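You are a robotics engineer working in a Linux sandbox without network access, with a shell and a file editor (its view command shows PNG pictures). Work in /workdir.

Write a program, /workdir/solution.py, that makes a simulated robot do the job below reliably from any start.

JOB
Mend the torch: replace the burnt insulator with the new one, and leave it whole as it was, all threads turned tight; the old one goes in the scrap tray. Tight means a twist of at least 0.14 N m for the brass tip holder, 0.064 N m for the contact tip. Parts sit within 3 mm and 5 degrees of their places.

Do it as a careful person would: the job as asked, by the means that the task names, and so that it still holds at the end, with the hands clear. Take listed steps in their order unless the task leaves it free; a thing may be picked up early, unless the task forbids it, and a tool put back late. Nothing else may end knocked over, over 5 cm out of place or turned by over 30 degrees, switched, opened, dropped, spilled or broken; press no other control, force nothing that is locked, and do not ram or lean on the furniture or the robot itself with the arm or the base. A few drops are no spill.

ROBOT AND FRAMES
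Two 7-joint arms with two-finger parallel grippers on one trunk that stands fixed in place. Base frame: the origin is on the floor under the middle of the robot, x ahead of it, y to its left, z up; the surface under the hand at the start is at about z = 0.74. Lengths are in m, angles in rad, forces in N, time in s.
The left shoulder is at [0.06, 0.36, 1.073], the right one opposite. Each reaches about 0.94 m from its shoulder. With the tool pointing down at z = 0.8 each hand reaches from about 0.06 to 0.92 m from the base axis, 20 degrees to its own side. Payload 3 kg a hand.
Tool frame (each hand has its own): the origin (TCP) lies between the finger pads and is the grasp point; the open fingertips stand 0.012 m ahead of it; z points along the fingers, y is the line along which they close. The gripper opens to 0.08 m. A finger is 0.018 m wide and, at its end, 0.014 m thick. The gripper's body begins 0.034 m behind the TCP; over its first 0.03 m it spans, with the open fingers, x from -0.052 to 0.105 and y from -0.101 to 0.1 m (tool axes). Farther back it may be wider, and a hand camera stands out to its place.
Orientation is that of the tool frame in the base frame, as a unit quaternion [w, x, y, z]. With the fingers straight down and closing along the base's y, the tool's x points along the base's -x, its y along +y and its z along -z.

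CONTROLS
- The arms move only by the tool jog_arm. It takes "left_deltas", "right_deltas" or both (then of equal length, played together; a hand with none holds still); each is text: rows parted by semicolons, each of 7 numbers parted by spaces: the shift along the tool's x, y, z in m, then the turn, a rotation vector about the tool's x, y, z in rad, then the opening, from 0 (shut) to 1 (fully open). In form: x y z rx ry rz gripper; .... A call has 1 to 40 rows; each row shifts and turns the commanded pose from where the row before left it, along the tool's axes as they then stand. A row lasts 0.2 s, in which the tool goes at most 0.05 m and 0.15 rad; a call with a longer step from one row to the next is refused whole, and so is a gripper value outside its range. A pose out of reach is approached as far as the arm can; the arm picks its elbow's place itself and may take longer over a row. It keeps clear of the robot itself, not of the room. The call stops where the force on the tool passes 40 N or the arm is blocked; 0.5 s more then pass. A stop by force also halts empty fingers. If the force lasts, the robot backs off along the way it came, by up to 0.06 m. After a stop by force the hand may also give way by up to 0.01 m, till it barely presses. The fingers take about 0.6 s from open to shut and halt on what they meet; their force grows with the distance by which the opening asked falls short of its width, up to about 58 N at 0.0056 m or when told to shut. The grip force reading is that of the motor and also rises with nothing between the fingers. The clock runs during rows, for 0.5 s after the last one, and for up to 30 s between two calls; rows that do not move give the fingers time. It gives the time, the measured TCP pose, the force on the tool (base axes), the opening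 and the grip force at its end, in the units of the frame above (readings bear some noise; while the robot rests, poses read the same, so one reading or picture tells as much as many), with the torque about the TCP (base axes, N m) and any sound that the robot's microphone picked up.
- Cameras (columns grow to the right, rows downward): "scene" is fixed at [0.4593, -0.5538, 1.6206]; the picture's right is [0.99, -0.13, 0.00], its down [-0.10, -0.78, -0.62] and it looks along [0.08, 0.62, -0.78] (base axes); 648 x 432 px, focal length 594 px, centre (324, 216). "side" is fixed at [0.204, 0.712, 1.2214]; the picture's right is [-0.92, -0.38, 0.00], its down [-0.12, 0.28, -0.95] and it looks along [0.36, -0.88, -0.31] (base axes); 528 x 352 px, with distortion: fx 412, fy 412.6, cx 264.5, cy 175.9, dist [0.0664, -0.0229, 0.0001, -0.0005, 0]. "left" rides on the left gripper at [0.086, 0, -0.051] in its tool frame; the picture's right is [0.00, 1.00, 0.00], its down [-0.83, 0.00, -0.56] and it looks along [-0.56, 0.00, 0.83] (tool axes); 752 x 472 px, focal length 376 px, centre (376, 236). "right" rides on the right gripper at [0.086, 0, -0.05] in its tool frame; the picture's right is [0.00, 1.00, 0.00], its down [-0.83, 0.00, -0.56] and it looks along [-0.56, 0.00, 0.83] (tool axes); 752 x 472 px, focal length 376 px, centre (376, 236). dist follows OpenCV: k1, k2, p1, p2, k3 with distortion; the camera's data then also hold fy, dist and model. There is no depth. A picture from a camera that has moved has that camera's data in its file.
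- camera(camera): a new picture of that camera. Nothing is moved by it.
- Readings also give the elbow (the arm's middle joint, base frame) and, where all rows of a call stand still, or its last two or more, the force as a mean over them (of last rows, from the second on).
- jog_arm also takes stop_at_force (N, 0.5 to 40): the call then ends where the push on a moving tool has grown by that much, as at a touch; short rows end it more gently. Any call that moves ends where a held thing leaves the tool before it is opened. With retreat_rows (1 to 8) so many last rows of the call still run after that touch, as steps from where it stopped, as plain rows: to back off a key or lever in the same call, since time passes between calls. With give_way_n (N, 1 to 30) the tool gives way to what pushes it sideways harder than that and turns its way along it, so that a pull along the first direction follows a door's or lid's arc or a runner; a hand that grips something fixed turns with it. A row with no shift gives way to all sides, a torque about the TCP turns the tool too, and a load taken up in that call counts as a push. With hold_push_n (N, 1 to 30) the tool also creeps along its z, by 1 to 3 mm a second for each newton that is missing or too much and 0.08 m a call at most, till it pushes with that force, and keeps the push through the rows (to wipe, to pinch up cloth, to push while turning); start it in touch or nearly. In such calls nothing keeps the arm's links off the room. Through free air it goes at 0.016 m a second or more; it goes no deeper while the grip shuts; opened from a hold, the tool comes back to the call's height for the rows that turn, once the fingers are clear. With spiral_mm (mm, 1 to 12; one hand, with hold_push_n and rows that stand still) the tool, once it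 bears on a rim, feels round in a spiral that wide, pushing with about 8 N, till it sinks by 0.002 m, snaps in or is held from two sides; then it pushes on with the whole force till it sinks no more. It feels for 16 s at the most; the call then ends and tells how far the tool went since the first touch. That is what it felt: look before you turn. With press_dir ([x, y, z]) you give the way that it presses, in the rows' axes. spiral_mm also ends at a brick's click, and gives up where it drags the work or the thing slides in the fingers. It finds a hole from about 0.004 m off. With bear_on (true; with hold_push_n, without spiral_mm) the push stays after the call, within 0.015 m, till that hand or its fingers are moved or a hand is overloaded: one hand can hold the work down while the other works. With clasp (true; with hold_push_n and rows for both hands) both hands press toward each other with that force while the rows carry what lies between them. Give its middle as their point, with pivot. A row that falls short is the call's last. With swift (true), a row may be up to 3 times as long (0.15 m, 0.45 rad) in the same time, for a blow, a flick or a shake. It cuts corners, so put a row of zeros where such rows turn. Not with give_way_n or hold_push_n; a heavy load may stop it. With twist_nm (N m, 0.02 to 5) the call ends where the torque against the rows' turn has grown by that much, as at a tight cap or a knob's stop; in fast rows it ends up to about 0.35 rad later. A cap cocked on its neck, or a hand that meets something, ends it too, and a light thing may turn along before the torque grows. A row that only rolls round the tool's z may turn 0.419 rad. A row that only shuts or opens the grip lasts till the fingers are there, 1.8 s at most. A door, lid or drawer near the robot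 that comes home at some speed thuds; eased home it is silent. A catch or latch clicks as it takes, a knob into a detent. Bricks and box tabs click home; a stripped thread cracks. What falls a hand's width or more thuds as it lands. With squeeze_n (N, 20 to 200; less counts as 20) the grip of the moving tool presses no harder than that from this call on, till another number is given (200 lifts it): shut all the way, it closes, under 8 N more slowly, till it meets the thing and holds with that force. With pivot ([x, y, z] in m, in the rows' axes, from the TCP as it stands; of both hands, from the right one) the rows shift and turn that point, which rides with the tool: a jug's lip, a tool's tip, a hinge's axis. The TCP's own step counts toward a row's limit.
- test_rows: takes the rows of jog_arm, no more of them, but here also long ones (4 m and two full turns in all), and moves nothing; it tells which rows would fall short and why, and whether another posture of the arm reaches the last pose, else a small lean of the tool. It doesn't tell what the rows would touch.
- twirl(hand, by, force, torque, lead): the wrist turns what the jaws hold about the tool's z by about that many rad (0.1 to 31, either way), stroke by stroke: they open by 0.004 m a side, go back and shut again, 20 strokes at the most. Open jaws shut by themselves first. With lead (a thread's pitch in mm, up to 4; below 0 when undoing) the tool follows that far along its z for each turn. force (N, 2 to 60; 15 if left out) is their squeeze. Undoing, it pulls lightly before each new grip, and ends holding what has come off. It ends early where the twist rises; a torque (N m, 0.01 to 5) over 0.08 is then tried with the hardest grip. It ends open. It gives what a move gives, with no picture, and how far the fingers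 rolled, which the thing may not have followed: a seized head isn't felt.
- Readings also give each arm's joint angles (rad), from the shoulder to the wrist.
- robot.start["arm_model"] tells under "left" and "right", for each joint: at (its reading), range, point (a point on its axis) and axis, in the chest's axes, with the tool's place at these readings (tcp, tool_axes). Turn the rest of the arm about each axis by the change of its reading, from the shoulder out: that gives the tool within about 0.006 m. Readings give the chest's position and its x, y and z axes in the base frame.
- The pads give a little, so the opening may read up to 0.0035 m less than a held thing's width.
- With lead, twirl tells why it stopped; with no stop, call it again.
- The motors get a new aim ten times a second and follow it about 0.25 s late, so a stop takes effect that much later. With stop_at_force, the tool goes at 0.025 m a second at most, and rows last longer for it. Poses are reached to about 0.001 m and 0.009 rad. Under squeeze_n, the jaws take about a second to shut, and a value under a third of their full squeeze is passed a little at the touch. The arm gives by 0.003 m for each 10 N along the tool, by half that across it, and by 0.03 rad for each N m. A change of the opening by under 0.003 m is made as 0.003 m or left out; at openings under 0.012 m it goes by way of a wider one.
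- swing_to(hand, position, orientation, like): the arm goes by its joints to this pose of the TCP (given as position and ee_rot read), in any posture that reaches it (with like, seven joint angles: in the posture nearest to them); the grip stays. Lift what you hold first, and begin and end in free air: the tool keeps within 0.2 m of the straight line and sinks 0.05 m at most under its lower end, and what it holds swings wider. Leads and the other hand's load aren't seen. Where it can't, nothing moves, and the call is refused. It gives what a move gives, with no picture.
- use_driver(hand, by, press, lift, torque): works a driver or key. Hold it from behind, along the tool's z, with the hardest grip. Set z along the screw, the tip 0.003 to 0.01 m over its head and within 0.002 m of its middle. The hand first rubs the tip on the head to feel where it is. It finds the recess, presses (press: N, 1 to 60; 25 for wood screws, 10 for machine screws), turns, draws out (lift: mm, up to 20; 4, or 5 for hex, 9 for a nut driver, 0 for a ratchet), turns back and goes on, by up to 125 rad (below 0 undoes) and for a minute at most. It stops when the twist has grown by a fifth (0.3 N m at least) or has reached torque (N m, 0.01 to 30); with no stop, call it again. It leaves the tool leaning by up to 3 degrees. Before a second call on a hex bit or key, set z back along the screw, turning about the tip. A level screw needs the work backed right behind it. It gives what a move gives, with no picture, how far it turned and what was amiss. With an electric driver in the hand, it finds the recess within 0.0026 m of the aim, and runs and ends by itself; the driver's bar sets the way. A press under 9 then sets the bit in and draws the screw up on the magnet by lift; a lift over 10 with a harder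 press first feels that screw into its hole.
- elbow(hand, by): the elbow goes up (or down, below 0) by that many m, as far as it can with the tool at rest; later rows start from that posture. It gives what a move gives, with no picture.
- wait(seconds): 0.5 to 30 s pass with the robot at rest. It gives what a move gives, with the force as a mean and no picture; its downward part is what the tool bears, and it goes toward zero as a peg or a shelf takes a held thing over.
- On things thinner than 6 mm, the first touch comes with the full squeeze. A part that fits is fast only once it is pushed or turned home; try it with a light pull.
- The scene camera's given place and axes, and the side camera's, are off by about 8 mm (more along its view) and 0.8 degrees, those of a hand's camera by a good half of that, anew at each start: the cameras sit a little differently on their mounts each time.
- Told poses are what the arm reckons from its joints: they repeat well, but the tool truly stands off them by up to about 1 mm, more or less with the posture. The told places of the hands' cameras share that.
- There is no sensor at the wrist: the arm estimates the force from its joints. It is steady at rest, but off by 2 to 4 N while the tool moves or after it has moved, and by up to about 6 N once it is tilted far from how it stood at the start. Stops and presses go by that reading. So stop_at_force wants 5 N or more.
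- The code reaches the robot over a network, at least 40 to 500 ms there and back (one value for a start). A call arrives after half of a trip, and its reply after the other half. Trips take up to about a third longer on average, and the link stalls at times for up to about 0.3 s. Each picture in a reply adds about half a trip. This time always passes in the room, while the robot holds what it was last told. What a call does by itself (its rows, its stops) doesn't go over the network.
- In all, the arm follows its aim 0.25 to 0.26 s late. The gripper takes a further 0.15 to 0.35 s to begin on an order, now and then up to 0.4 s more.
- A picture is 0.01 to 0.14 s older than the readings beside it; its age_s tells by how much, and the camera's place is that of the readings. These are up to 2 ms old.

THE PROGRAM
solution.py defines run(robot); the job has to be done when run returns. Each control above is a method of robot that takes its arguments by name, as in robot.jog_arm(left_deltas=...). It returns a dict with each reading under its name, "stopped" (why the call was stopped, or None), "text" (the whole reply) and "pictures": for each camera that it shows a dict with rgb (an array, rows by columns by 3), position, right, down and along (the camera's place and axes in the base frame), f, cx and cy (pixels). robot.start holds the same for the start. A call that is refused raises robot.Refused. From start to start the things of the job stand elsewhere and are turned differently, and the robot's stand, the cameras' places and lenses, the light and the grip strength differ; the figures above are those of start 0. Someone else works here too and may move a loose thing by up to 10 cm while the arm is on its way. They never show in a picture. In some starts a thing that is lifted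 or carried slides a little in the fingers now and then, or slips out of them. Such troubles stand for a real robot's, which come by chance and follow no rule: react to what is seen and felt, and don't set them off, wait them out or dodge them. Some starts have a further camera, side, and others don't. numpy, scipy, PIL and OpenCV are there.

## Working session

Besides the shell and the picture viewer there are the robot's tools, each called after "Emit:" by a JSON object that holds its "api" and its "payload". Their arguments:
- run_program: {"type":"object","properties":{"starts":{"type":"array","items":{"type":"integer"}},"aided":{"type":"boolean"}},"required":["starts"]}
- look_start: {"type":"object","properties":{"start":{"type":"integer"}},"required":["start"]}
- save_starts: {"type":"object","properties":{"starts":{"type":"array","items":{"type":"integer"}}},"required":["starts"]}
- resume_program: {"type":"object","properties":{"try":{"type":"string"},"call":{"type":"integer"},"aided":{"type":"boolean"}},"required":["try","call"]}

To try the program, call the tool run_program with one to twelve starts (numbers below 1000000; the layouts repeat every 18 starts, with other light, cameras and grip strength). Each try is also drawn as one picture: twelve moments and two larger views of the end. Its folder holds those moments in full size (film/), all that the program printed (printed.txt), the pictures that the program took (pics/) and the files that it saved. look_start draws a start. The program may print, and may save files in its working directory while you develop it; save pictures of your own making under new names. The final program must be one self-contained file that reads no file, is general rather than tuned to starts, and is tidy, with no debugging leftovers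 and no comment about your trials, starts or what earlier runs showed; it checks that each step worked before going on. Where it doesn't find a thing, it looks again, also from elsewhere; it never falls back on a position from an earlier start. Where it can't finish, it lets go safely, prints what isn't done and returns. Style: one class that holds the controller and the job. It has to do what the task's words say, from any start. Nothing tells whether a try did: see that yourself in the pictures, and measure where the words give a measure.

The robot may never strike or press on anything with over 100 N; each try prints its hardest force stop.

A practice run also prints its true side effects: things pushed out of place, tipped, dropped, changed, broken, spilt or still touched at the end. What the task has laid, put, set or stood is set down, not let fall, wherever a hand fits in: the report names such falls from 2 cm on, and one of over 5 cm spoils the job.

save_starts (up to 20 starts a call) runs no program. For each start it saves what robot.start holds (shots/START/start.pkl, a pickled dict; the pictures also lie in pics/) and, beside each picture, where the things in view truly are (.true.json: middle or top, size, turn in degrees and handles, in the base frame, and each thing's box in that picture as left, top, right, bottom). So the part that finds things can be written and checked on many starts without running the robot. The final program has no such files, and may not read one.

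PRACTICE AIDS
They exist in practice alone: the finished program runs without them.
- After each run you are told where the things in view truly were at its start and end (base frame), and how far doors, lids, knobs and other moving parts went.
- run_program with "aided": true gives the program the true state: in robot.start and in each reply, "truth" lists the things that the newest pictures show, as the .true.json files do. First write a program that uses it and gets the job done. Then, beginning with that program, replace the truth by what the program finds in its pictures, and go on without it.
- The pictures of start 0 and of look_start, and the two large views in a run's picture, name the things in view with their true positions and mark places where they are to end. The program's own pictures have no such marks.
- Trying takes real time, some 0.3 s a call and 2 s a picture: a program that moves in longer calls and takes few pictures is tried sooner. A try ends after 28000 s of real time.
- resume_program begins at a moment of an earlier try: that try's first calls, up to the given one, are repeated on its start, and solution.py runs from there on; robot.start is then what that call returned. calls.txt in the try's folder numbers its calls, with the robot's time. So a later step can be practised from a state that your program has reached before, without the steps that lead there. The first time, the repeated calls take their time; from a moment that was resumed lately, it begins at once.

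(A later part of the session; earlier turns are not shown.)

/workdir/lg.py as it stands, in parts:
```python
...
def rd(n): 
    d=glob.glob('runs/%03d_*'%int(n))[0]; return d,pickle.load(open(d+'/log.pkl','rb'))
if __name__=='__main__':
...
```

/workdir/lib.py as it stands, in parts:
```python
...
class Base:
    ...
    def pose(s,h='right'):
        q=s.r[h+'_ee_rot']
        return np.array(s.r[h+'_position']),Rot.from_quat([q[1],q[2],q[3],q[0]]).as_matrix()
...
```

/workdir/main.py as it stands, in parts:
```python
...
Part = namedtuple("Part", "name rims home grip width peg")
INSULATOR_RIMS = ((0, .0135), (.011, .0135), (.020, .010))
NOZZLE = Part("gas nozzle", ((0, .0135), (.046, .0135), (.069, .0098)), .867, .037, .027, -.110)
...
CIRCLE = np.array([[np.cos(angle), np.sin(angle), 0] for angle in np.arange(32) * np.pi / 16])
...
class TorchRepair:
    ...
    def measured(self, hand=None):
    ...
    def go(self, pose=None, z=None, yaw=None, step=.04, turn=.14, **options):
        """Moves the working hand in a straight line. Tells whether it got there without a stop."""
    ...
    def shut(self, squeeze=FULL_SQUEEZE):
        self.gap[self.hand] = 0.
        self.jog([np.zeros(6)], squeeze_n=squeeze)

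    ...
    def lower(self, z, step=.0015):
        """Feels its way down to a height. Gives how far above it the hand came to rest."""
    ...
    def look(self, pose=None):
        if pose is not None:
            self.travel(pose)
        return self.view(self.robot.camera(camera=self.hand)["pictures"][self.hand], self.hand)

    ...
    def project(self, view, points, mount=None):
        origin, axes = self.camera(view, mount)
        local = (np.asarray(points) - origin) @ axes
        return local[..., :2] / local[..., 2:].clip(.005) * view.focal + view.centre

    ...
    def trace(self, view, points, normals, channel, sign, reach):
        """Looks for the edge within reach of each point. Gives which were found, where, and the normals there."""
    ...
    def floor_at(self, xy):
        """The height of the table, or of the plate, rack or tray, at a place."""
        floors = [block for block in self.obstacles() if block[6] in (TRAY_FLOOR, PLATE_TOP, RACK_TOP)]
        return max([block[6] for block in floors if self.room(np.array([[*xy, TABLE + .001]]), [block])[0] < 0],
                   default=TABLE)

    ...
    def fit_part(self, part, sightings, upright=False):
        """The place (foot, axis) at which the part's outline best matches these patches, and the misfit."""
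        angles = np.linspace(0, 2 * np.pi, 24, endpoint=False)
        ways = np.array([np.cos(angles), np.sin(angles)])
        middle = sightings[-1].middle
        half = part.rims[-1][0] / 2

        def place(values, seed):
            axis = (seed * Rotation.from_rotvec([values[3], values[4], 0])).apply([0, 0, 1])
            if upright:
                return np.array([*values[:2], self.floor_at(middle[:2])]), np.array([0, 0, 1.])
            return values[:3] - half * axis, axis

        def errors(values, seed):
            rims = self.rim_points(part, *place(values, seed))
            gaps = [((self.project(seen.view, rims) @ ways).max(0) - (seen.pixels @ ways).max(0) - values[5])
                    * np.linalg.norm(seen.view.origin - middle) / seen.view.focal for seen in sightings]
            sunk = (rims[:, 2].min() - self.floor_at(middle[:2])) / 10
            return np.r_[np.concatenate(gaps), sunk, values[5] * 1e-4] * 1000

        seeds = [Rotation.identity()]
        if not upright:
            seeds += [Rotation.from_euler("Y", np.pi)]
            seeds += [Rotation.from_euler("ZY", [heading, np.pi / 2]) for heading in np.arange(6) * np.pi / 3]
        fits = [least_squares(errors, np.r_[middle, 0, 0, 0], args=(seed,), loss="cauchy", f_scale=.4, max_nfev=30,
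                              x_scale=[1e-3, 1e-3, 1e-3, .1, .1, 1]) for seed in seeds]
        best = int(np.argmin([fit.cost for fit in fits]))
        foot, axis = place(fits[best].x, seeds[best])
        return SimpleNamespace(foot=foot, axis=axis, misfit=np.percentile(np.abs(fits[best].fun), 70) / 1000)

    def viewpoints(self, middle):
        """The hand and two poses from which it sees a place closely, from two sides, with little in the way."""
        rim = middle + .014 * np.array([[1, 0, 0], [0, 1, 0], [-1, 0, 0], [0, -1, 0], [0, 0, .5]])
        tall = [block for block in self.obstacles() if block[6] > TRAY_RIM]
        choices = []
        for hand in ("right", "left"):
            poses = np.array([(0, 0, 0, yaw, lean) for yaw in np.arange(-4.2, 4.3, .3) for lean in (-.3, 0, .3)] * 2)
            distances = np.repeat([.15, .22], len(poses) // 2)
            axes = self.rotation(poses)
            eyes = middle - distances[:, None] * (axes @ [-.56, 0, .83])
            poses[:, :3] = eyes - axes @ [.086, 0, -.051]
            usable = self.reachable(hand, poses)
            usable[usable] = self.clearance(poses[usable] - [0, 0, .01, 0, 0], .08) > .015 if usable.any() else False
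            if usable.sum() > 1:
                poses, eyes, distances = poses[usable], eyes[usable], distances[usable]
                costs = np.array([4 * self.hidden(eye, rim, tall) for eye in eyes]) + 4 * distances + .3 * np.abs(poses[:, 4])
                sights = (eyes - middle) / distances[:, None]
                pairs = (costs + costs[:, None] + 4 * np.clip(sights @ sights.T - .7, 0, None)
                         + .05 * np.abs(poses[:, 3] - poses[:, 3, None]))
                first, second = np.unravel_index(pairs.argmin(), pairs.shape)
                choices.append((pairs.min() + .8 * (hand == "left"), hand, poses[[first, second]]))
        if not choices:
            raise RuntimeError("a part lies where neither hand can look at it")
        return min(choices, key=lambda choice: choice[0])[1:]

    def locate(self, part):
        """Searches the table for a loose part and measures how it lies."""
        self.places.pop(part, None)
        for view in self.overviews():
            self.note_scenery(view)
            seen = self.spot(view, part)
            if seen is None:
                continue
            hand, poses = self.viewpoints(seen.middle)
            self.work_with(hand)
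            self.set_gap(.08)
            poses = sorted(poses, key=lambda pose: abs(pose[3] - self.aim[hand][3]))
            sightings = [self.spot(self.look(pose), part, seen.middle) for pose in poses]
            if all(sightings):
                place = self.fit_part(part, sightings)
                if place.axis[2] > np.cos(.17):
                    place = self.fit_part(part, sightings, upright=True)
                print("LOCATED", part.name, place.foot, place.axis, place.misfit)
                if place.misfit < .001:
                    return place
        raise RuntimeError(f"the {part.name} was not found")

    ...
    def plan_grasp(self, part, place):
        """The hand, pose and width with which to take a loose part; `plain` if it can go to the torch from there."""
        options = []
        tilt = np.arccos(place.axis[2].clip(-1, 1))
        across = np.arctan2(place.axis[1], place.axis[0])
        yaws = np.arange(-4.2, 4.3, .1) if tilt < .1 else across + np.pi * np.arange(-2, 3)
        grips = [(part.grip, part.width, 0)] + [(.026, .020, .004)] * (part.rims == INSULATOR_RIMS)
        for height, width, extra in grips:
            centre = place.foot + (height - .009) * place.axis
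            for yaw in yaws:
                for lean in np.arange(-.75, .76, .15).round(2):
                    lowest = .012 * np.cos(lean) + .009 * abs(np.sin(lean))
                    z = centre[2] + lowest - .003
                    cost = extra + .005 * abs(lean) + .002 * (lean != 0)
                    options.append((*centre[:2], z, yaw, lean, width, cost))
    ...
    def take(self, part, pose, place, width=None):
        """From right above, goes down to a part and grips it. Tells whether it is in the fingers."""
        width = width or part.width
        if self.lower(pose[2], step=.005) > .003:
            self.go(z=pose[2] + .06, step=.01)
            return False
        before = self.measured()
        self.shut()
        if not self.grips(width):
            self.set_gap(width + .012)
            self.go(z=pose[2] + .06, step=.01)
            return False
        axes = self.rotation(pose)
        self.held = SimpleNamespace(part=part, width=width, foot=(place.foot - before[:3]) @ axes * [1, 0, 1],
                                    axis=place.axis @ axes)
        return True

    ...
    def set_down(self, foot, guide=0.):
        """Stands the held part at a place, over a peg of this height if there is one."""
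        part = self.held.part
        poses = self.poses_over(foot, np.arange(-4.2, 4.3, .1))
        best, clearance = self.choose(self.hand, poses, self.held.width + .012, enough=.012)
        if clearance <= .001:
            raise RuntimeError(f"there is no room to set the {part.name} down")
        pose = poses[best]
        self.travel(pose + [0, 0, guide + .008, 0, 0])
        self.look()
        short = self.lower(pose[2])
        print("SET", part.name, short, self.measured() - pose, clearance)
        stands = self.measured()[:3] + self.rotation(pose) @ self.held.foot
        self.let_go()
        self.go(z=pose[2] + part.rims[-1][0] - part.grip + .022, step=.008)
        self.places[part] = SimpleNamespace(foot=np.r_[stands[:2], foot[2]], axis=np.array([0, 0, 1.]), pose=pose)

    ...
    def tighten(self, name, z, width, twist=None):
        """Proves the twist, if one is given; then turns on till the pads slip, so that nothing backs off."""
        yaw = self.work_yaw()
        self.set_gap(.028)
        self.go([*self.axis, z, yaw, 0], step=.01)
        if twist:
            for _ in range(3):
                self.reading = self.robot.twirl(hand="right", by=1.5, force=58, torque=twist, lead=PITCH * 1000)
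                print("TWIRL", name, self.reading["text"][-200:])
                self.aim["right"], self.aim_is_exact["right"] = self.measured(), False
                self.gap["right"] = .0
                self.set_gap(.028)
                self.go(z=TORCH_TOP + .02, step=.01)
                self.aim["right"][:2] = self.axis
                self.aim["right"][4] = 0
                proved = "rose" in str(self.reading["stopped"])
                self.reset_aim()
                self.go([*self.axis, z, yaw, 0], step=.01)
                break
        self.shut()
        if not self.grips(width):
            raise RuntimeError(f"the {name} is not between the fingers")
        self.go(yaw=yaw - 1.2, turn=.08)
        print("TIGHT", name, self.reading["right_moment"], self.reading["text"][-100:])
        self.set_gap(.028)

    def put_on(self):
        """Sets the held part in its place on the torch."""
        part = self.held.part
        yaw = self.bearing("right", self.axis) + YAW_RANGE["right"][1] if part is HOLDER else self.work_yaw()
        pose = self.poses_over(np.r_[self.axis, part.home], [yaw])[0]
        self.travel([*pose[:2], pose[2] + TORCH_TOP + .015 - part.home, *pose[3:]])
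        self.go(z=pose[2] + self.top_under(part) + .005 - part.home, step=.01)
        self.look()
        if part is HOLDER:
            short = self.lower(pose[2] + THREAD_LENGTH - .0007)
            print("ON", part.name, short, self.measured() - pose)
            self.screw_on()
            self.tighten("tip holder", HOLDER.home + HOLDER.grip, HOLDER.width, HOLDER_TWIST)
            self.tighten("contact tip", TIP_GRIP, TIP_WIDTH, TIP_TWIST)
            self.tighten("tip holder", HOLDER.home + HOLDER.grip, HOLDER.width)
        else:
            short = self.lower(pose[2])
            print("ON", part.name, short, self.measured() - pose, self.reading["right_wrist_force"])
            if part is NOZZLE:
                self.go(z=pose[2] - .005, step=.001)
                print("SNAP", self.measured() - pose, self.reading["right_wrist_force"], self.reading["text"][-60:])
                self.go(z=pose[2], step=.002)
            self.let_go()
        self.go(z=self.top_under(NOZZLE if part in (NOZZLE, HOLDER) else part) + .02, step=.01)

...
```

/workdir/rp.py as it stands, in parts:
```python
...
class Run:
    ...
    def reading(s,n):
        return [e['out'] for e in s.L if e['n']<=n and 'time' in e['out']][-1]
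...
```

View /workdir/tmp/a.png

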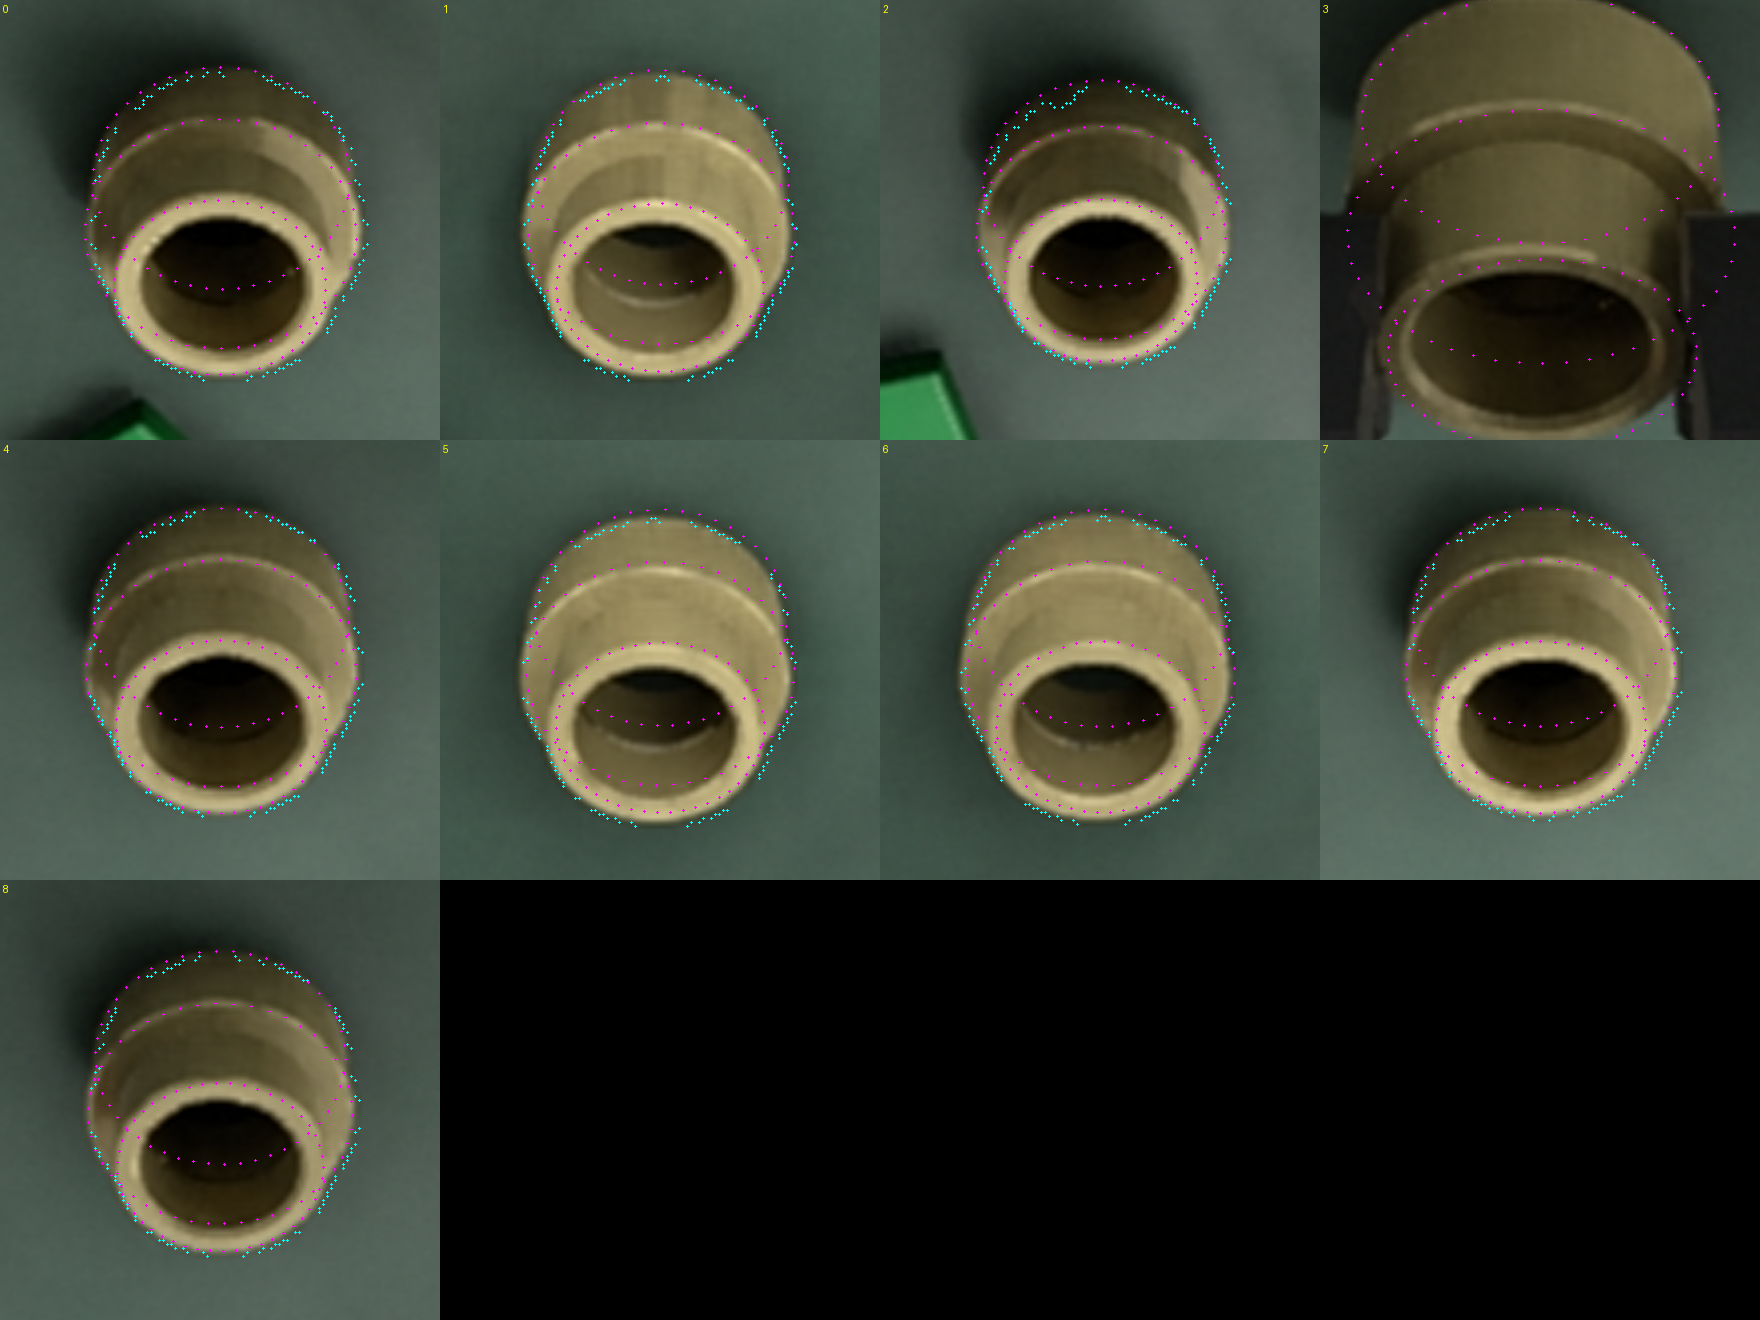

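```bash
cd /workdir && cat > ed.py <<'E'
class Ed:
    def __init__(e,f='main.py'): e.f=f; e.s=open(f).read()
    def rep(e,a,b):
        assert e.s.count(a)==1,(e.s.count(a),a); e.s=e.s.replace(a,b)
    def between(e,a,b,new):
        i=e.s.index(a); j=e.s.index(b,i+1); e.s=e.s[:i]+new+e.s[j:]
    def save(e): open(e.f,'w').write(e.s)
E
python3 - <<'E'
from ed import Ed
e=Ed()
e.rep("(.020, .010))","(.020, .0104))")
e.rep("            self.look()\n        self.shut()","        self.shut()")
e.rep("[(.026, .020, .004)]","[(.027, .0208, .004)]")
e.rep("if place.misfit < .001:","if place.misfit < .0016:")
e.rep('''        half = part.rims[-1][0] / 2

        def place''','''        half, floor = part.rims[-1][0] / 2, self.floor_at(middle[:2])

        def place''')
e.rep("return np.array([*values[:2], self.floor_at(middle[:2])]), np.array([0, 0, 1.])","return np.array([*values[:2], floor]), np.array([0, 0, 1.])")
e.rep("(rims[:, 2].min() - self.floor_at(middle[:2])) / 10","(rims[:, 2].min() - floor) / 10")
e.rep('''                    place = self.fit_part(part, sightings, upright=True)
''','''                    place = self.fit_part(part, sightings, upright=True)
                    print("COARSE", place.foot)
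                    place.foot[:2] = self.centre_of_bore([seen.view for seen in sightings], place.foot + [0, 0, .02], .0081)
''')
e.rep('''    def viewpoints(self''','''    def centre_of_bore(self, views, middle, radius):
        for reach in (.0015, .0008):
            traces = [(view, *self.trace(view, middle + radius * CIRCLE, CIRCLE, 0, -1, reach)) for view in views]
            fit = least_squares(lambda values: np.concatenate([
                ((self.project(view, np.r_[values[:2], middle[2]] + values[2] * CIRCLE[seen]) - pixels) * across).sum(1)
                for view, seen, pixels, across in traces]), [*middle[:2], radius], loss="cauchy", f_scale=.5, x_scale=1e-3)
            middle = np.r_[fit.x[:2], middle[2]]
            print("BORE", fit.x, len(fit.fun), np.median(np.abs(fit.fun)))
        return middle[:2]

    def viewpoints(self''')
e.rep('''        short = self.lower(pose[2])
        print("SET"''','''        short = self.lower(pose[2] + .0005)
        if self.reading["stopped"]:
            self.go(z=self.measured()[2] + .0005)
        print("SET"''')
e.rep('''print("TWIRL", name, self.reading["text"][-200:])''','''print("TWIRL", name, self.reading["text"][-90:].replace("\\n", " "))''')
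e.rep('''self.reading["right_moment"], self.reading["text"][-100:])''','''self.reading["right_moment"], self.reading["right_grip_force"])''')
e.rep(''', self.reading["text"][-60:])''',''')''')
e.save()
E
cat main.py dev.py > solution.py
```

```text
(no output)
```

Emit:
{"api": "run_program", "payload": {"starts": [1,3,4,10], "aided": true}}

```text
start 1: the program ran to its end; ended at 176 s after 110 calls; force stops 0; side effects: none; picture: runs/016_start1/film.png
truly, at the start (base frame, m): new insulator middle [0.527, -0.018, 0.75], turned -104.0 degrees; steel nozzle ring middle [0.59, -0.1, 0.861], turned -90.0 degrees; contact tip middle [0.59, -0.1, 0.917], turned -90.0 degrees; gas nozzle middle [0.59, -0.1, 0.902], turned -90.0 degrees; burnt insulator middle [0.59, -0.1, 0.855], turned -90.0 degrees; torch scrap top [0.526, 0.153, 0.744], turned -80.0 degrees
truly, at the end (base frame, m): new insulator middle [0.527, -0.018, 0.75], turned -104.0 degrees; steel nozzle ring middle [0.59, -0.1, 0.861], turned -90.0 degrees; gas diffuser middle [0.59, -0.265, 0.761], turned -100.0 degrees; brass tip holder middle [0.59, -0.321, 0.764], turned 179.0 degrees; contact tip middle [0.59, -0.321, 0.786], turned 179.0 degrees; gas nozzle middle [0.59, -0.43, 0.786], turned -145.0 degrees; burnt insulator middle [0.59, -0.1, 0.855], turned -90.0 degrees; torch scrap top [0.526, 0.153, 0.744], turned -80.0 degrees; leaflet middle [0.843, -0.052, 0.873], turned -71.0 degrees; scrap tray middle [0.526, 0.153, 0.755], turned -80.0 degrees
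ROUGH [-0.0024 -0.0014  0.0036  0.0027 -0.0011 -0.0013  0.5897 -0.3199  1.5721  0.5895 -0.0995  0.5895 -0.0995 -0.0349]
FINE [-0.0025 -0.0014  0.0036  0.0027 -0.0009 -0.0012  0.5897 -0.3199  1.5721  0.5897 -0.0998  0.5901 -0.0995 -0.0012] [550. 422. 107.]
  [30 t=50] ['run', 'take_off', 'go'] ['heard: pop'] 
SET gas nozzle 0.0009000000000000119 [ 0.     -0.0004  0.0014  0.0049 -0.0019] 0.22320000000000007
PULL 0.0033999999999999586 0.5
SET tip holder 0.0019000000000001238 [ 0.0002 -0.0002  0.0024  0.0011 -0.0008] 0.04107186899353883
SET diffuser 0.0025000000000000577 [ 0.0004 -0.      0.003  -0.0005  0.0018] 0.0292265478636597
Traceback (most recent call last):
  File "solution.py", line 1001, in run
    try: job.run()
         ~~~~~~~^^
  File "solution.py", line 963, in run
    self.take_off(part)
    ~~~~~~~~~~~~~^^^^^^
  File "solution.py", line 812, in take_off
    raise RuntimeError(f"the {part.name} could not be gripped on the torch")
RuntimeError: the nozzle ring could not be gripped on the torch

calls 110 time 175.9 cpu 7.339348275 axis [ 0.5897 -0.0998] torch [ 0.5901 -0.0995 -0.0012] rack [ 0.5897 -0.3199  1.5721] mount {'left': array([0., 0., 0., 0., 0., 0.]), 'right': array([-0.0025, -0.0014,  0.0036,  0.0027, -0.0009, -0.0012])}

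start 3: the program ran to its end; ended at 210 s after 132 calls; force stops 0; side effects: none; picture: runs/016_start3/film.png
truly, at the start (base frame, m): new insulator middle [0.677, -0.225, 0.75], turned -141.0 degrees; steel nozzle ring middle [0.64, -0.15, 0.861], turned -90.0 degrees; contact tip middle [0.64, -0.15, 0.917], turned -90.0 degrees; gas nozzle middle [0.64, -0.15, 0.902], turned -90.0 degrees; burnt insulator middle [0.64, -0.15, 0.855], turned -90.0 degrees; torch scrap top [0.661, 0.133, 0.744], turned 159.0 degrees
truly, at the end (base frame, m): new insulator middle [0.677, -0.225, 0.75], turned -141.0 degrees; steel nozzle ring middle [0.64, -0.26, 0.757], turned -110.0 degrees; gas diffuser middle [0.639, -0.316, 0.761], turned -93.0 degrees; gas nozzle middle [0.64, -0.48, 0.786], turned -138.0 degrees; burnt insulator middle [0.64, -0.15, 0.855], turned -90.0 degrees; torch scrap top [0.661, 0.133, 0.744], turned 159.0 degrees; scrap tray middle [0.661, 0.133, 0.755], turned 159.0 degrees; leaflet middle [0.977, -0.01, 0.873], turned -78.0 degrees
ROUGH [-0.0043 -0.0003 -0.0027 -0.004   0.006  -0.008   0.64   -0.3695  1.571   0.64   -0.1495  0.64   -0.1495 -0.0175]
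FINE [-0.0044 -0.0002 -0.0028 -0.0039  0.0064 -0.0079  0.64   -0.3695  1.571   0.6399 -0.1495  0.6405 -0.1493 -0.0022] [550. 429. 107.]
  [30 t=51] ['run', 'take_off', 'go'] ['heard: pop'] 
SET gas nozzle 0.0010000000000000009 [ 0.     -0.0004  0.0015  0.0011 -0.0019] 0.2238
PULL 0.0031999999999999806 0.5
SET tip holder 0.0018000000000001348 [ 0.0003 -0.0005  0.0023  0.0037 -0.    ] 0.04113468692441066
SET diffuser 0.002000000000000113 [ 0.0003 -0.0003  0.0025 -0.0005  0.0015] 0.029432989313686018
SET nozzle ring 0.0030999999999999917 [ 0.0001 -0.0002  0.0036 -0.0017  0.001 ] 0.027000000000000357
Traceback (most recent call last):
  File "solution.py", line 1001, in run
    try: job.run()
         ~~~~~~~^^
  File "solution.py", line 965, in run
    self.take_off(BURNT)
    ~~~~~~~~~~~~~^^^^^^^
  File "solution.py", line 812, in take_off
    raise RuntimeError(f"the {part.name} could not be gripped on the torch")
RuntimeError: the burnt insulator could not be gripped on the torch

calls 132 time 209.7 cpu 7.378242141 axis [ 0.6399 -0.1495] torch [ 0.6405 -0.1493 -0.0022] rack [ 0.64   -0.3695  1.571 ] mount {'left': array([0., 0., 0., 0., 0., 0.]), 'right': array([-0.0044, -0.0002, -0.0028, -0.0039,  0.0064, -0.0079])}

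start 4: the program ran to its end; ended at 248 s after 157 calls; force stops 0; side effects: none; picture: runs/016_start4/film.png
truly, at the start (base frame, m): new insulator middle [0.694, -0.171, 0.758], turned -163.0 degrees; steel nozzle ring middle [0.59, -0.2, 0.861], turned -90.0 degrees; contact tip middle [0.59, -0.2, 0.917], turned -90.0 degrees; gas nozzle middle [0.59, -0.2, 0.902], turned -90.0 degrees; burnt insulator middle [0.59, -0.2, 0.855], turned -90.0 degrees; torch scrap top [0.524, 0.083, 0.744], turned -100.0 degrees
truly, at the end (base frame, m): new insulator middle [0.694, -0.171, 0.758], turned -163.0 degrees; steel nozzle ring middle [0.59, -0.309, 0.757], turned -112.0 degrees; contact tip middle [0.59, -0.42, 0.786], turned -172.0 degrees; gas nozzle middle [0.591, -0.53, 0.786], turned -141.0 degrees; burnt insulator middle [0.522, 0.085, 0.754], turned -21.0 degrees; torch scrap top [0.524, 0.083, 0.744], turned -100.0 degrees; leaflet middle [0.901, -0.132, 0.873], turned -96.0 degrees; scrap tray middle [0.524, 0.083, 0.755], turned -100.0 degrees
ROUGH [ 0.0025 -0.0014  0.0049  0.0045 -0.0074 -0.0042  0.5904 -0.4193  1.572   0.59   -0.1995  0.59   -0.1995 -0.0175]
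FINE [ 0.002  -0.0014  0.0048  0.0043 -0.0054 -0.0028  0.5904 -0.4193  1.5716  0.5904 -0.1997  0.5909 -0.1992 -0.0016] [546. 420. 111.]
  [30 t=51] ['run', 'take_off', 'go'] ['heard: pop'] 
SET gas nozzle 0.0014000000000000679 [ 0.0005 -0.0004  0.0019  0.0011  0.0019] 0.21177784981718964
PULL 0.0043999999999999595 0.6000000000000001
SET tip holder 0.0018000000000001348 [-0.0001  0.0001  0.0023  0.0056  0.0018] 0.04074198316456479
SET diffuser 0.0023000000000000798 [-0.0001 -0.0001  0.0028 -0.0005  0.0013] 0.02883828494433546
SET nozzle ring 0.0029000000000000137 [-0.0001 -0.      0.0034  0.0033 -0.0018] 0.02400000000000002
SCRAP 0.0022999999999999687 [0.524  0.0846 0.7615 2.6    0.    ] 0.019201414015805305
Traceback (most recent call last):
  File "solution.py", line 1001, in run
    try: job.run()
         ~~~~~~~^^
  File "solution.py", line 967, in run
    self.pick_up(NEW)
    ~~~~~~~~~~~~^^^^^
  File "solution.py", line 729, in pick_up
    place = self.locate(part)
  File "solution.py", line 668, in locate
    sightings = [self.spot(self.look(pose), part, seen.middle) for pose in poses]
                           ~~~~~~~~~^^^^^^
  File "solution.py", line 306, in look
    self.travel(pose)
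    ~~~~~~~~~~~^^^^^^
  File "solution.py", line 155, in travel
    raise RuntimeError(f"the {self.hand} hand did not get to {pose[:3].round(3)}")
RuntimeError: the right hand did not get to [ 0.721 -0.167  0.82 ]

calls 157 time 247.5 cpu 8.865589309 axis [ 0.5904 -0.1997] torch [ 0.5909 -0.1992 -0.0016] rack [ 0.5904 -0.4193  1.5716] mount {'left': array([0., 0., 0., 0., 0., 0.]), 'right': array([ 0.002 , -0.0014,  0.0048,  0.0043, -0.0054, -0.0028])}

start 10: the program ran to its end; ended at 237 s after 150 calls; force stops 0; side effects: none; picture: runs/016_start10/film.png
truly, at the start (base frame, m): new insulator middle [0.75, -0.093, 0.755], turned -74.0 degrees; steel nozzle ring middle [0.64, -0.15, 0.861], turned -90.0 degrees; contact tip middle [0.64, -0.15, 0.917], turned -90.0 degrees; gas nozzle middle [0.64, -0.15, 0.902], turned -90.0 degrees; burnt insulator middle [0.64, -0.15, 0.855], turned -90.0 degrees; torch scrap top [0.554, 0.045, 0.744], turned 75.0 degrees; scrap tray middle [0.554, 0.045, 0.755], turned 75.0 degrees
truly, at the end (base frame, m): new insulator middle [0.768, -0.068, 0.75], turned -96.0 degrees; steel nozzle ring middle [0.639, -0.261, 0.757], turned -121.0 degrees; gas diffuser middle [0.639, -0.315, 0.761], turned -93.0 degrees; contact tip middle [0.58, -0.123, 0.748], turned -49.0 degrees; gas nozzle middle [0.64, -0.481, 0.786], turned -138.0 degrees; burnt insulator middle [0.554, 0.045, 0.754], turned -24.0 degrees; torch scrap top [0.554, 0.045, 0.744], turned 75.0 degrees; leaflet middle [0.931, -0.131, 0.873], turned -105.0 degrees; scrap tray middle [0.554, 0.045, 0.755], turned 75.0 degrees
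ROUGH [ 0.0024 -0.0011  0.0159  0.0016  0.0016  0.0073  0.6384 -0.3714  1.5688  0.6395 -0.1515  0.6395 -0.1515 -0.0349]
FINE [ 0.0033 -0.0001  0.0158  0.0049 -0.001   0.0065  0.6384 -0.3714  1.5684  0.6394 -0.1512  0.6395 -0.1514 -0.0053] [550. 379. 104.]
  [30 t=50] ['run', 'take_off', 'go'] ['heard: pop'] 
SET gas nozzle 0.0019000000000000128 [0.0007 0.0001 0.0024 0.003  0.    ] 0.1514954230946908
PULL 0.0040999999999999925 -0.8
  [70 t=117] ['set_down', 'travel', 'go'] ['heard: thud'] stopped in row 2 (right hand): the held thing left the tool; the commanded pose is now the
SET tip holder 0.000500000000000056 [-0.0001 -0.0004  0.001   0.0011  0.0008] 0.04056231956259779
SET diffuser 0.0014000000000000679 [-0.0001 -0.      0.0019  0.0023 -0.0028] 0.029389259667729112
SET nozzle ring 0.0020000000000000018 [ 0.     -0.0006  0.0025  0.0067  0.    ] 0.018000000000000016
SCRAP 0.0020999999999999908 [0.5525 0.0431 0.7607 2.6    0.    ] 0.019799999999999818
Traceback (most recent call last):
  File "solution.py", line 1001, in run
    try: job.run()
         ~~~~~~~^^
  File "solution.py", line 967, in run
    self.pick_up(NEW)
    ~~~~~~~~~~~~^^^^^
  File "solution.py", line 729, in pick_up
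    place = self.locate(part)
  File "solution.py", line 668, in locate
    sightings = [self.spot(self.look(pose), part, seen.middle) for pose in poses]
                           ~~~~~~~~~^^^^^^
  File "solution.py", line 306, in look
    self.travel(pose)
    ~~~~~~~~~~~^^^^^^
  File "solution.py", line 155, in travel
    raise RuntimeError(f"the {self.hand} hand did not get to {pose[:3].round(3)}")
RuntimeError: the right hand did not get to [ 0.755 -0.096  0.824]

calls 150 time 237.4 cpu 9.326581087 axis [ 0.6394 -0.1512] torch [ 0.6395 -0.1514 -0.0053] rack [ 0.6384 -0.3714  1.5684] mount {'left': array([0., 0., 0., 0., 0., 0.]), 'right': array([ 0.0033, -0.0001,  0.0158,  0.0049, -0.001 ,  0.0065])}
```

```bash
cd /workdir && python3 - <<'E'
s=open('lg.py').read()
s=s.replace("d=glob.glob('runs/%03d_*'%int(n))[0]","n=str(n).split('.'); d=glob.glob('runs/%03d_start%s'%(int(n[0]),n[1] if len(n)>1 else '*'))[0]")
open('lg.py','w').write(s)
E
python3 lg.py 16.1 25 110 | cut -c1-200 | grep -v unscrew; python3 lg.py 16.10 62 76 brass| cut -c1-200; python3 lg.py 16.4 150 160 | cut -c1-200; wc main.py
```

```text
25 jog_ take_off/travel/go                       t41 r p[589.5 -99.2 965.9] y1.56 F[1.4 0.6 1.1] g80.0/0 
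26 jog_ take_off/set_gap                         t43 r p[589.6 -99.3 966. ] y1.56 F[1.6 0.  1.8] g38.6/0 
27 jog_ take_off/go                              t43 r p[589.4 -99.3 952.2] y1.56 F[ 0.7  0.5 -0.2] g38.6/0 
28 jog_ take_off/take/lower/go                   t46 r p[588.9 -99.5 904.2] y1.56 F[1.9 0.7 1.1] g38.6/0 
29 jog_ take_off/take/shut                       t48 r p[589.5 -99.8 904.2] y1.56 F[4.1 0.7 1.9] g26.4/44 
30 jog_ take_off/go                              t50 r p[589.  -99.6 930.8] y1.56 F[0.5 1.2 0. ] g26.4/44 |gas n [ 589 -100  928] y-90 t0 d[ 0.1 -0.   0.1]  heard: pop
31 jog_ take_off/go                              t52 r p[589.5 -99.7 986. ] y1.56 F[ 0.9 -0.1 -0.5] g26.4/44 |gas n [ 589 -100  983] y-90 t0 d[0.  0.5 0.3] 
32 came _run_code/take_off                       |gas n [ 589 -100  983] y-90 t0 
33 jog_ set_down/travel/go                       t53 r p[ 589.1 -100.   999.9] y1.56 F[ 2.2  0.8 -1.1] g26.4/45 |gas n [ 589 -100  997] y-90 t0 d[-0.3  0.1  0.2] 
34 jog_ set_down/travel/go                       t56 r p[ 591.  -429.7 1000.8] y0.60 F[ 2.3  1.  -0.9] g26.4/44 |gas n [ 591 -430  998] y-145 t1 d[-0.1 -0.2  0.1] 
35 jog_ set_down/travel/go                       t58 r p[ 590.3 -429.1  804.3] y0.61 F[-0.6  0.3  1. ] g26.4/44 |gas n [ 590 -429  802] y-144 t0 d[-0.1  0.3 -0.4] 
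36 came _run_code/set_down                       |gas n [ 590 -429  802] y-144 t0 
37 jog_ set_down/lower/go                        t60 r p[ 590.3 -430.1  791. ] y0.60 F[0.5 1.  0. ] g26.4/44 |gas n [ 590 -430  788] y-145 t0 d[-0.1  0.3  0.3] 
38 jog_ set_down/lower/go                        t62 r p[ 590.1 -430.1  790.6] y0.60 F[ 0.7  1.1 -0.1] g26.4/44 |gas n [ 590 -430  788] y-145 t0 d[-0.2  0.1 -0.1] 
39 jog_ set_down/let_go/set_gap                  t63 r p[ 590.2 -430.2  790.7] y0.60 F[0.5 0.9 0.9] g36.5/0 |gas n [ 590 -430  786] y-145 t0 d[-0.2  0.3  2. ] 
40 jog_ set_down/go                              t65 r p[ 590.1 -429.6  843.2] y0.60 F[ 0.5 -0.9  0.6] g36.5/0 
41 jog_ take_off/travel/go                       t66 r p[ 589.8 -429.9  981.7] y0.60 F[ 2.5  0.  -0.7] g36.5/0 
42 jog_ take_off/travel/go                       t70 r p[ 589.3 -100.7  981.9] y1.56 F[ 0.9 -1.3  0.2] g36.5/0 
43 jog_ take_off/travel/go                       t70 r p[ 589.1 -100.5  966.4] y1.56 F[ 1.5 -0.8  1.7] g36.5/0 
44 jog_ take_off/set_gap                         t73 r p[589.5 -99.8 966.4] y1.56 F[ 1.5 -1.4  1.9] g31.6/0 
45 jog_ take_off/go                              t73 r p[589.5 -99.7 950.8] y1.56 F[ 1.8 -0.7  0.1] g31.6/0 
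65 jog_ take_off/go                              t115 r p[589.4 -99.8 911.9] y-2.53 F[ 1.5  0.  -1.6] g17.7/44 
66 jog_ take_off/go                              t116 r p[ 589.3 -100.   923.5] y-2.53 F[ 1.3  0.  -1.9] g17.7/43 
67 came _run_code/take_off                       |brass [ 589 -100  916] y-12 t0 
68 jog_ set_down/travel/go                       t118 r p[ 589.5 -100.3  984.2] y-2.53 F[ 1.2  0.  -1.1] g17.7/44 |brass [ 590 -100  976] y-12 t0 d[0.6 0.1 1.2] 
69 jog_ set_down/travel/go                       t123 r p[ 590.1 -320.1  983.8] y0.81 F[0.6 0.4 0.1] g17.7/44 |brass [ 590 -321  976] y179 t0 d[ 0.7 -0.6  0.8] 
70 jog_ set_down/travel/go                       t125 r p[ 590.  -319.7  787.9] y0.80 F[0.1 0.2 1.1] g17.7/45 |brass [ 590 -320  780] y179 t0 d[ 0.2 -0.2  0.9] 
71 came _run_code/set_down                       |brass [ 590 -320  780] y179 t0 
72 jog_ set_down/lower/go                        t128 r p[ 589.9 -320.1  773.9] y0.80 F[0.6 1.2 1.1] g17.7/44 |brass [ 590 -321  766] y179 t0 d[ 0.6 -0.7  0.9] 
73 jog_ set_down/lower/go                        t128 r p[ 589.9 -320.2  773.9] y0.80 F[0.6 1.2 1.1] g17.7/44 |brass [ 590 -321  766] y179 t0 d[ 0.5 -0.6  0.9] 
74 jog_ set_down/lower/go                        t129 r p[ 589.9 -320.2  773.9] y0.80 F[0.7 1.1 1.1] g17.7/44 |brass [ 590 -321  766] y179 t0 d[ 0.5 -0.6  0.9] 
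75 jog_ set_down/lower/go                        t130 r p[ 589.9 -320.1  773.9] y0.80 F[0.7 1.1 1.1] g17.7/44 |brass [ 590 -321  766] y179 t0 d[ 0.6 -0.7  0.9] 
76 jog_ set_down/let_go/set_gap                  t132 r p[ 589.9 -320.1  774. ] y0.80 F[0.7 1.2 1.7] g27.8/0 |brass [ 590 -321  764] y179 t0 d[ 0.6 -0.7  3. ] 
77 jog_ set_down/go                              t134 r p[ 589.6 -319.5  826.9] y0.80 F[ 1.3  1.  -1.5] g27.8/0 
78 jog_ take_off/travel/go                       t135 r p[ 590.4 -320.   982.4] y0.80 F[ 0.3 -0.1 -0.8] g27.8/0 
79 jog_ take_off/travel/go                       t137 r p[589.3 -99.4 982.7] y1.56 F[ 0.9 -0.8  1.2] g27.8/0 
80 jog_ take_off/travel/go                       t138 r p[589.3 -99.1 968.1] y1.56 F[1.4 1.3 0.7] g27.8/0 
81 jog_ take_off/set_gap                         t139 r p[589.3 -99.3 967.6] y1.56 F[1.5 1.5 1.4] g32.8/0 
82 jog_ take_off/go                              t140 r p[589.  -99.7 909.3] y1.56 F[ 0.9 -0.1  0.6] g32.8/0 
83 jog_ take_off/take/lower/go                   t142 r p[589.2 -99.7 883.1] y1.56 F[1.4 1.1 0.4] g32.8/0 
84 jog_ take_off/take/lower/go                   t143 r p[589.1 -99.7 883. ] y1.56 F[1.5 1.1 0.3] g32.8/0 
85 jog_ take_off/take/lower/go                   t144 r p[589.2 -99.7 883. ] y1.56 F[1.5 1.  0.3] g32.8/0 
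86 jog_ take_off/take/lower/go                   t145 r p[589.2 -99.7 883. ] y1.56 F[1.5 1.2 0.3] g32.8/0 
87 jog_ take_off/take/shut                       t146 r p[589.4 -99.8 883. ] y1.56 F[2.2 0.7 0.1] g19.7/44 
88 jog_ take_off/go                              t148 r p[589.4 -99.8 909. ] y1.56 F[ 0.4  0.4 -2.5] g19.7/44 
89 jog_ take_off/go                              t149 r p[589.4 -99.5 921.3] y1.56 F[ 0.1  2.  -0.8] g19.7/44 
90 came _run_code/take_off                       |gas d [589 -99 913] y-91 t0 
91 jog_ set_down/travel/go                       t151 r p[589.2 -99.8 981.7] y1.56 F[ 1.4  0.1 -1.3] g19.7/44 |gas d [ 589 -100  973] y-91 t0 d[ 0.1  0.2 -0.3] 
92 jog_ set_down/travel/go                       t153 r p[ 589.3 -265.4  981.6] y1.40 F[ 1.5  0.8 -0.4] g19.7/44 |gas d [ 589 -265  973] y-100 t0 d[-0.4  0.3 -0.4] 
93 jog_ set_down/travel/go                       t154 r p[ 589.7 -264.   787. ] y1.40 F[ 0.7  0.7 -0.3] g19.7/44 |gas d [ 590 -264  778] y-100 t0 d[-0.1 -0.3 -0. ] 
94 came _run_code/set_down                       |gas d [ 590 -264  778] y-100 t0 
95 jog_ set_down/lower/go                        t157 r p[ 590.1 -264.8  772. ] y1.40 F[2.  0.6 2. ] g19.7/44 |gas d [ 590 -265  764] y-100 t0 d[ 0.1  0.  -1. ] 
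96 jog_ set_down/lower/go                        t158 r p[ 590.1 -264.8  773. ] y1.40 F[1.7 0.6 1.7] g19.7/44 |gas d [ 590 -265  764] y-100 t0 d[0.1 0.  0. ] 
97 jog_ set_down/lower/go                        t159 r p[ 590.1 -264.8  773. ] y1.40 F[1.7 0.6 1.7] g19.7/44 |gas d [ 590 -265  764] y-100 t0 d[0.1 0.  0. ] 
98 jog_ set_down/lower/go                        t160 r p[ 590.1 -264.8  773. ] y1.40 F[1.7 0.6 1.6] g19.7/44 |gas d [ 590 -265  764] y-100 t0 d[0.1 0.  0. ] 
99 jog_ set_down/let_go/set_gap                  t161 r p[ 590.1 -264.8  773. ] y1.40 F[1.7 0.6 1.8] g29.6/0 |gas d [ 590 -265  761] y-100 t0 d[0.1 0.  3. ] 
100 jog_ set_down/go                             t162 r p[ 590.3 -264.5  796.6] y1.40 F[-0.4  1.2 -0.8] g29.6/0 
101 jog_ take_off/travel/go                      t164 r p[ 589.6 -264.8  982.7] y1.40 F[ 2.5 -0.3  0.7] g29.6/0 
102 jog_ take_off/travel/go                      t166 r p[588.7 -99.1 983.4] y1.56 F[ 1.3 -0.4 -0.3] g29.6/0 
103 jog_ take_off/travel/go                      t167 r p[588.9 -99.4 968.1] y1.56 F[2.  0.6 0.9] g29.6/0 
104 jog_ take_off/set_gap                        t168 r p[589.  -99.6 968.3] y1.56 F[2.3 0.2 1. ] g39.7/0 
105 jog_ take_off/go                             t169 r p[589.2 -98.9 909.7] y1.56 F[ 2.  -0.1  0.3] g39.7/0 
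106 jog_ take_off/take/lower/go                  t171 r p[589.3 -99.3 872.8] y1.56 F[ 1.2  0.6 -0.2] g39.7/0 
107 jog_ take_off/take/lower/go                  t172 r p[589.2 -99.4 872.8] y1.56 F[ 1.2  0.6 -0.3] g39.7/0 
108 jog_ take_off/take/lower/go                  t173 r p[589.2 -99.4 872.8] y1.56 F[ 1.2  0.5 -0.2] g39.7/0 
109 jog_ take_off/take/lower/go                  t174 r p[589.2 -99.4 872.8] y1.56 F[ 1.2  0.5 -0.3] g39.7/0 
110 jog_ take_off/take/go                        t176 r p[ 589.3 -100.   931.6] y1.56 F[ 0.7  1.1 -0.3] g39.7/0 
62 jog_ take_off/unscrew/stroke/go               t107 r p[ 639.6 -150.7  907.2] y-1.41 F[-1.1  1.4  0.2] g27.5/0 
63 jog_ take_off/unscrew/stroke/shut             t108 r p[ 639.6 -150.9  907.2] y-1.41 F[-1.1 -0.2  1.3] g17.6/45 
64 jog_ take_off/unscrew/stroke/go               t111 r p[ 639.3 -151.   907.8] y-2.63 F[ 0.1 -1.1  0. ] g17.6/45 
65 jog_ take_off/unscrew/is_fast/go              t112 r p[ 639.3 -150.7  911.9] y-2.64 F[ 0.5 -2.5  0.8] g17.6/45 
66 jog_ take_off/unscrew/is_fast/go              t114 r p[ 639.  -150.8  907.9] y-2.64 F[ 0.6 -0.4  1.6] g17.6/45 
67 jog_ take_off/go                              t115 r p[ 639.8 -151.3  911.5] y-2.64 F[-0.2 -0.4  0.1] g17.6/45 
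68 jog_ take_off/go                              t116 r p[ 639.  -151.4  923.9] y-2.64 F[-2.2  0.5 -0.3] g17.6/45 
69 came _run_code/take_off                       |brass [ 640 -150  916] y-12 t0 
70 jog_ set_down/travel/go                       t117 r p[ 639.4 -150.9  984.5] y-2.64 F[-1.7  0.6  1.8] g0.0/35 |brass [577 -95 749] y47 t94 d[-27.5 -79.1 228.5] STOP heard: thud
71 swin set_down/travel                          t118 r p[ 639.2 -150.9  983.2] y-2.64 F[-1.8  0.   2.6] g0.0/35 |brass [ 563 -111  749] y-49 t94 d[-46.9 -71.7 227.3] 
72 jog_ set_down/travel/go                       t123 r p[ 638.6 -371.4  983.2] y0.79 F[0.3 1.8 3. ] g0.0/34 |brass [ 563 -111  749] y-49 t94 d[-131.7  235.8  228.4] 
73 jog_ set_down/travel/go                       t125 r p[ 638.4 -370.7  786.7] y0.80 F[ 0.4 -1.4  1.7] g0.0/34 |brass [ 563 -111  749] y-49 t94 d[-134.4  234.7   30.8] 
74 came _run_code/set_down                       
75 jog_ set_down/lower/go                        t128 r p[ 638.3 -371.8  772.5] y0.80 F[-2.1 -0.8  1.5] g0.0/35 
76 jog_ set_down/let_go/set_gap                  t129 r p[ 638.3 -371.8  772.5] y0.80 F[-2.1 -1.   1.5] g27.9/0 
150 jog_ scrap/let_go/set_gap                    t230 r p[522.6  84.3 763.8] y2.61 F[0.  1.  1.9] g33.5/0 |burnt [522  85 754] y-21 t0 d[-0.6 -0.3  2.3] 
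151 jog_ scrap/go                                t232 r p[522.1  84.1 813.9] y2.61 F[ 0.1  1.3 -0.8] g33.5/0 
152 jog_ locate/overviews/look/travel/go         t235 r p[ 522.7   83.9 1202.8] y2.61 F[-0.8  1.3 -1.4] g33.5/0 
153 jog_ locate/overviews/look/travel/go         t240 r p[ 419.1   -0.9 1202. ] y-0.00 F[2.  1.8 0.7] g33.5/0 
154 came pick_up/locate/overviews                
155 jog_ pick_up/locate/set_gap                  t242 r p[ 419.1   -1.  1202.2] y0.00 F[1.8 2.  1. ] g80.0/0 
156 jog_ pick_up/locate/look/travel/go           t244 r p[ 682.5 -144.9 1201.7] y0.27 F[ 0.2 -0.7 -0.2] g80.0/0 
157 jog_ pick_up/locate/look/travel/go           t248 r p[ 695.5 -141.5  822.3] y0.27 F[-0.9 -0.9  0.4] g80.0/0 
  978  5705 52483 main.py
```

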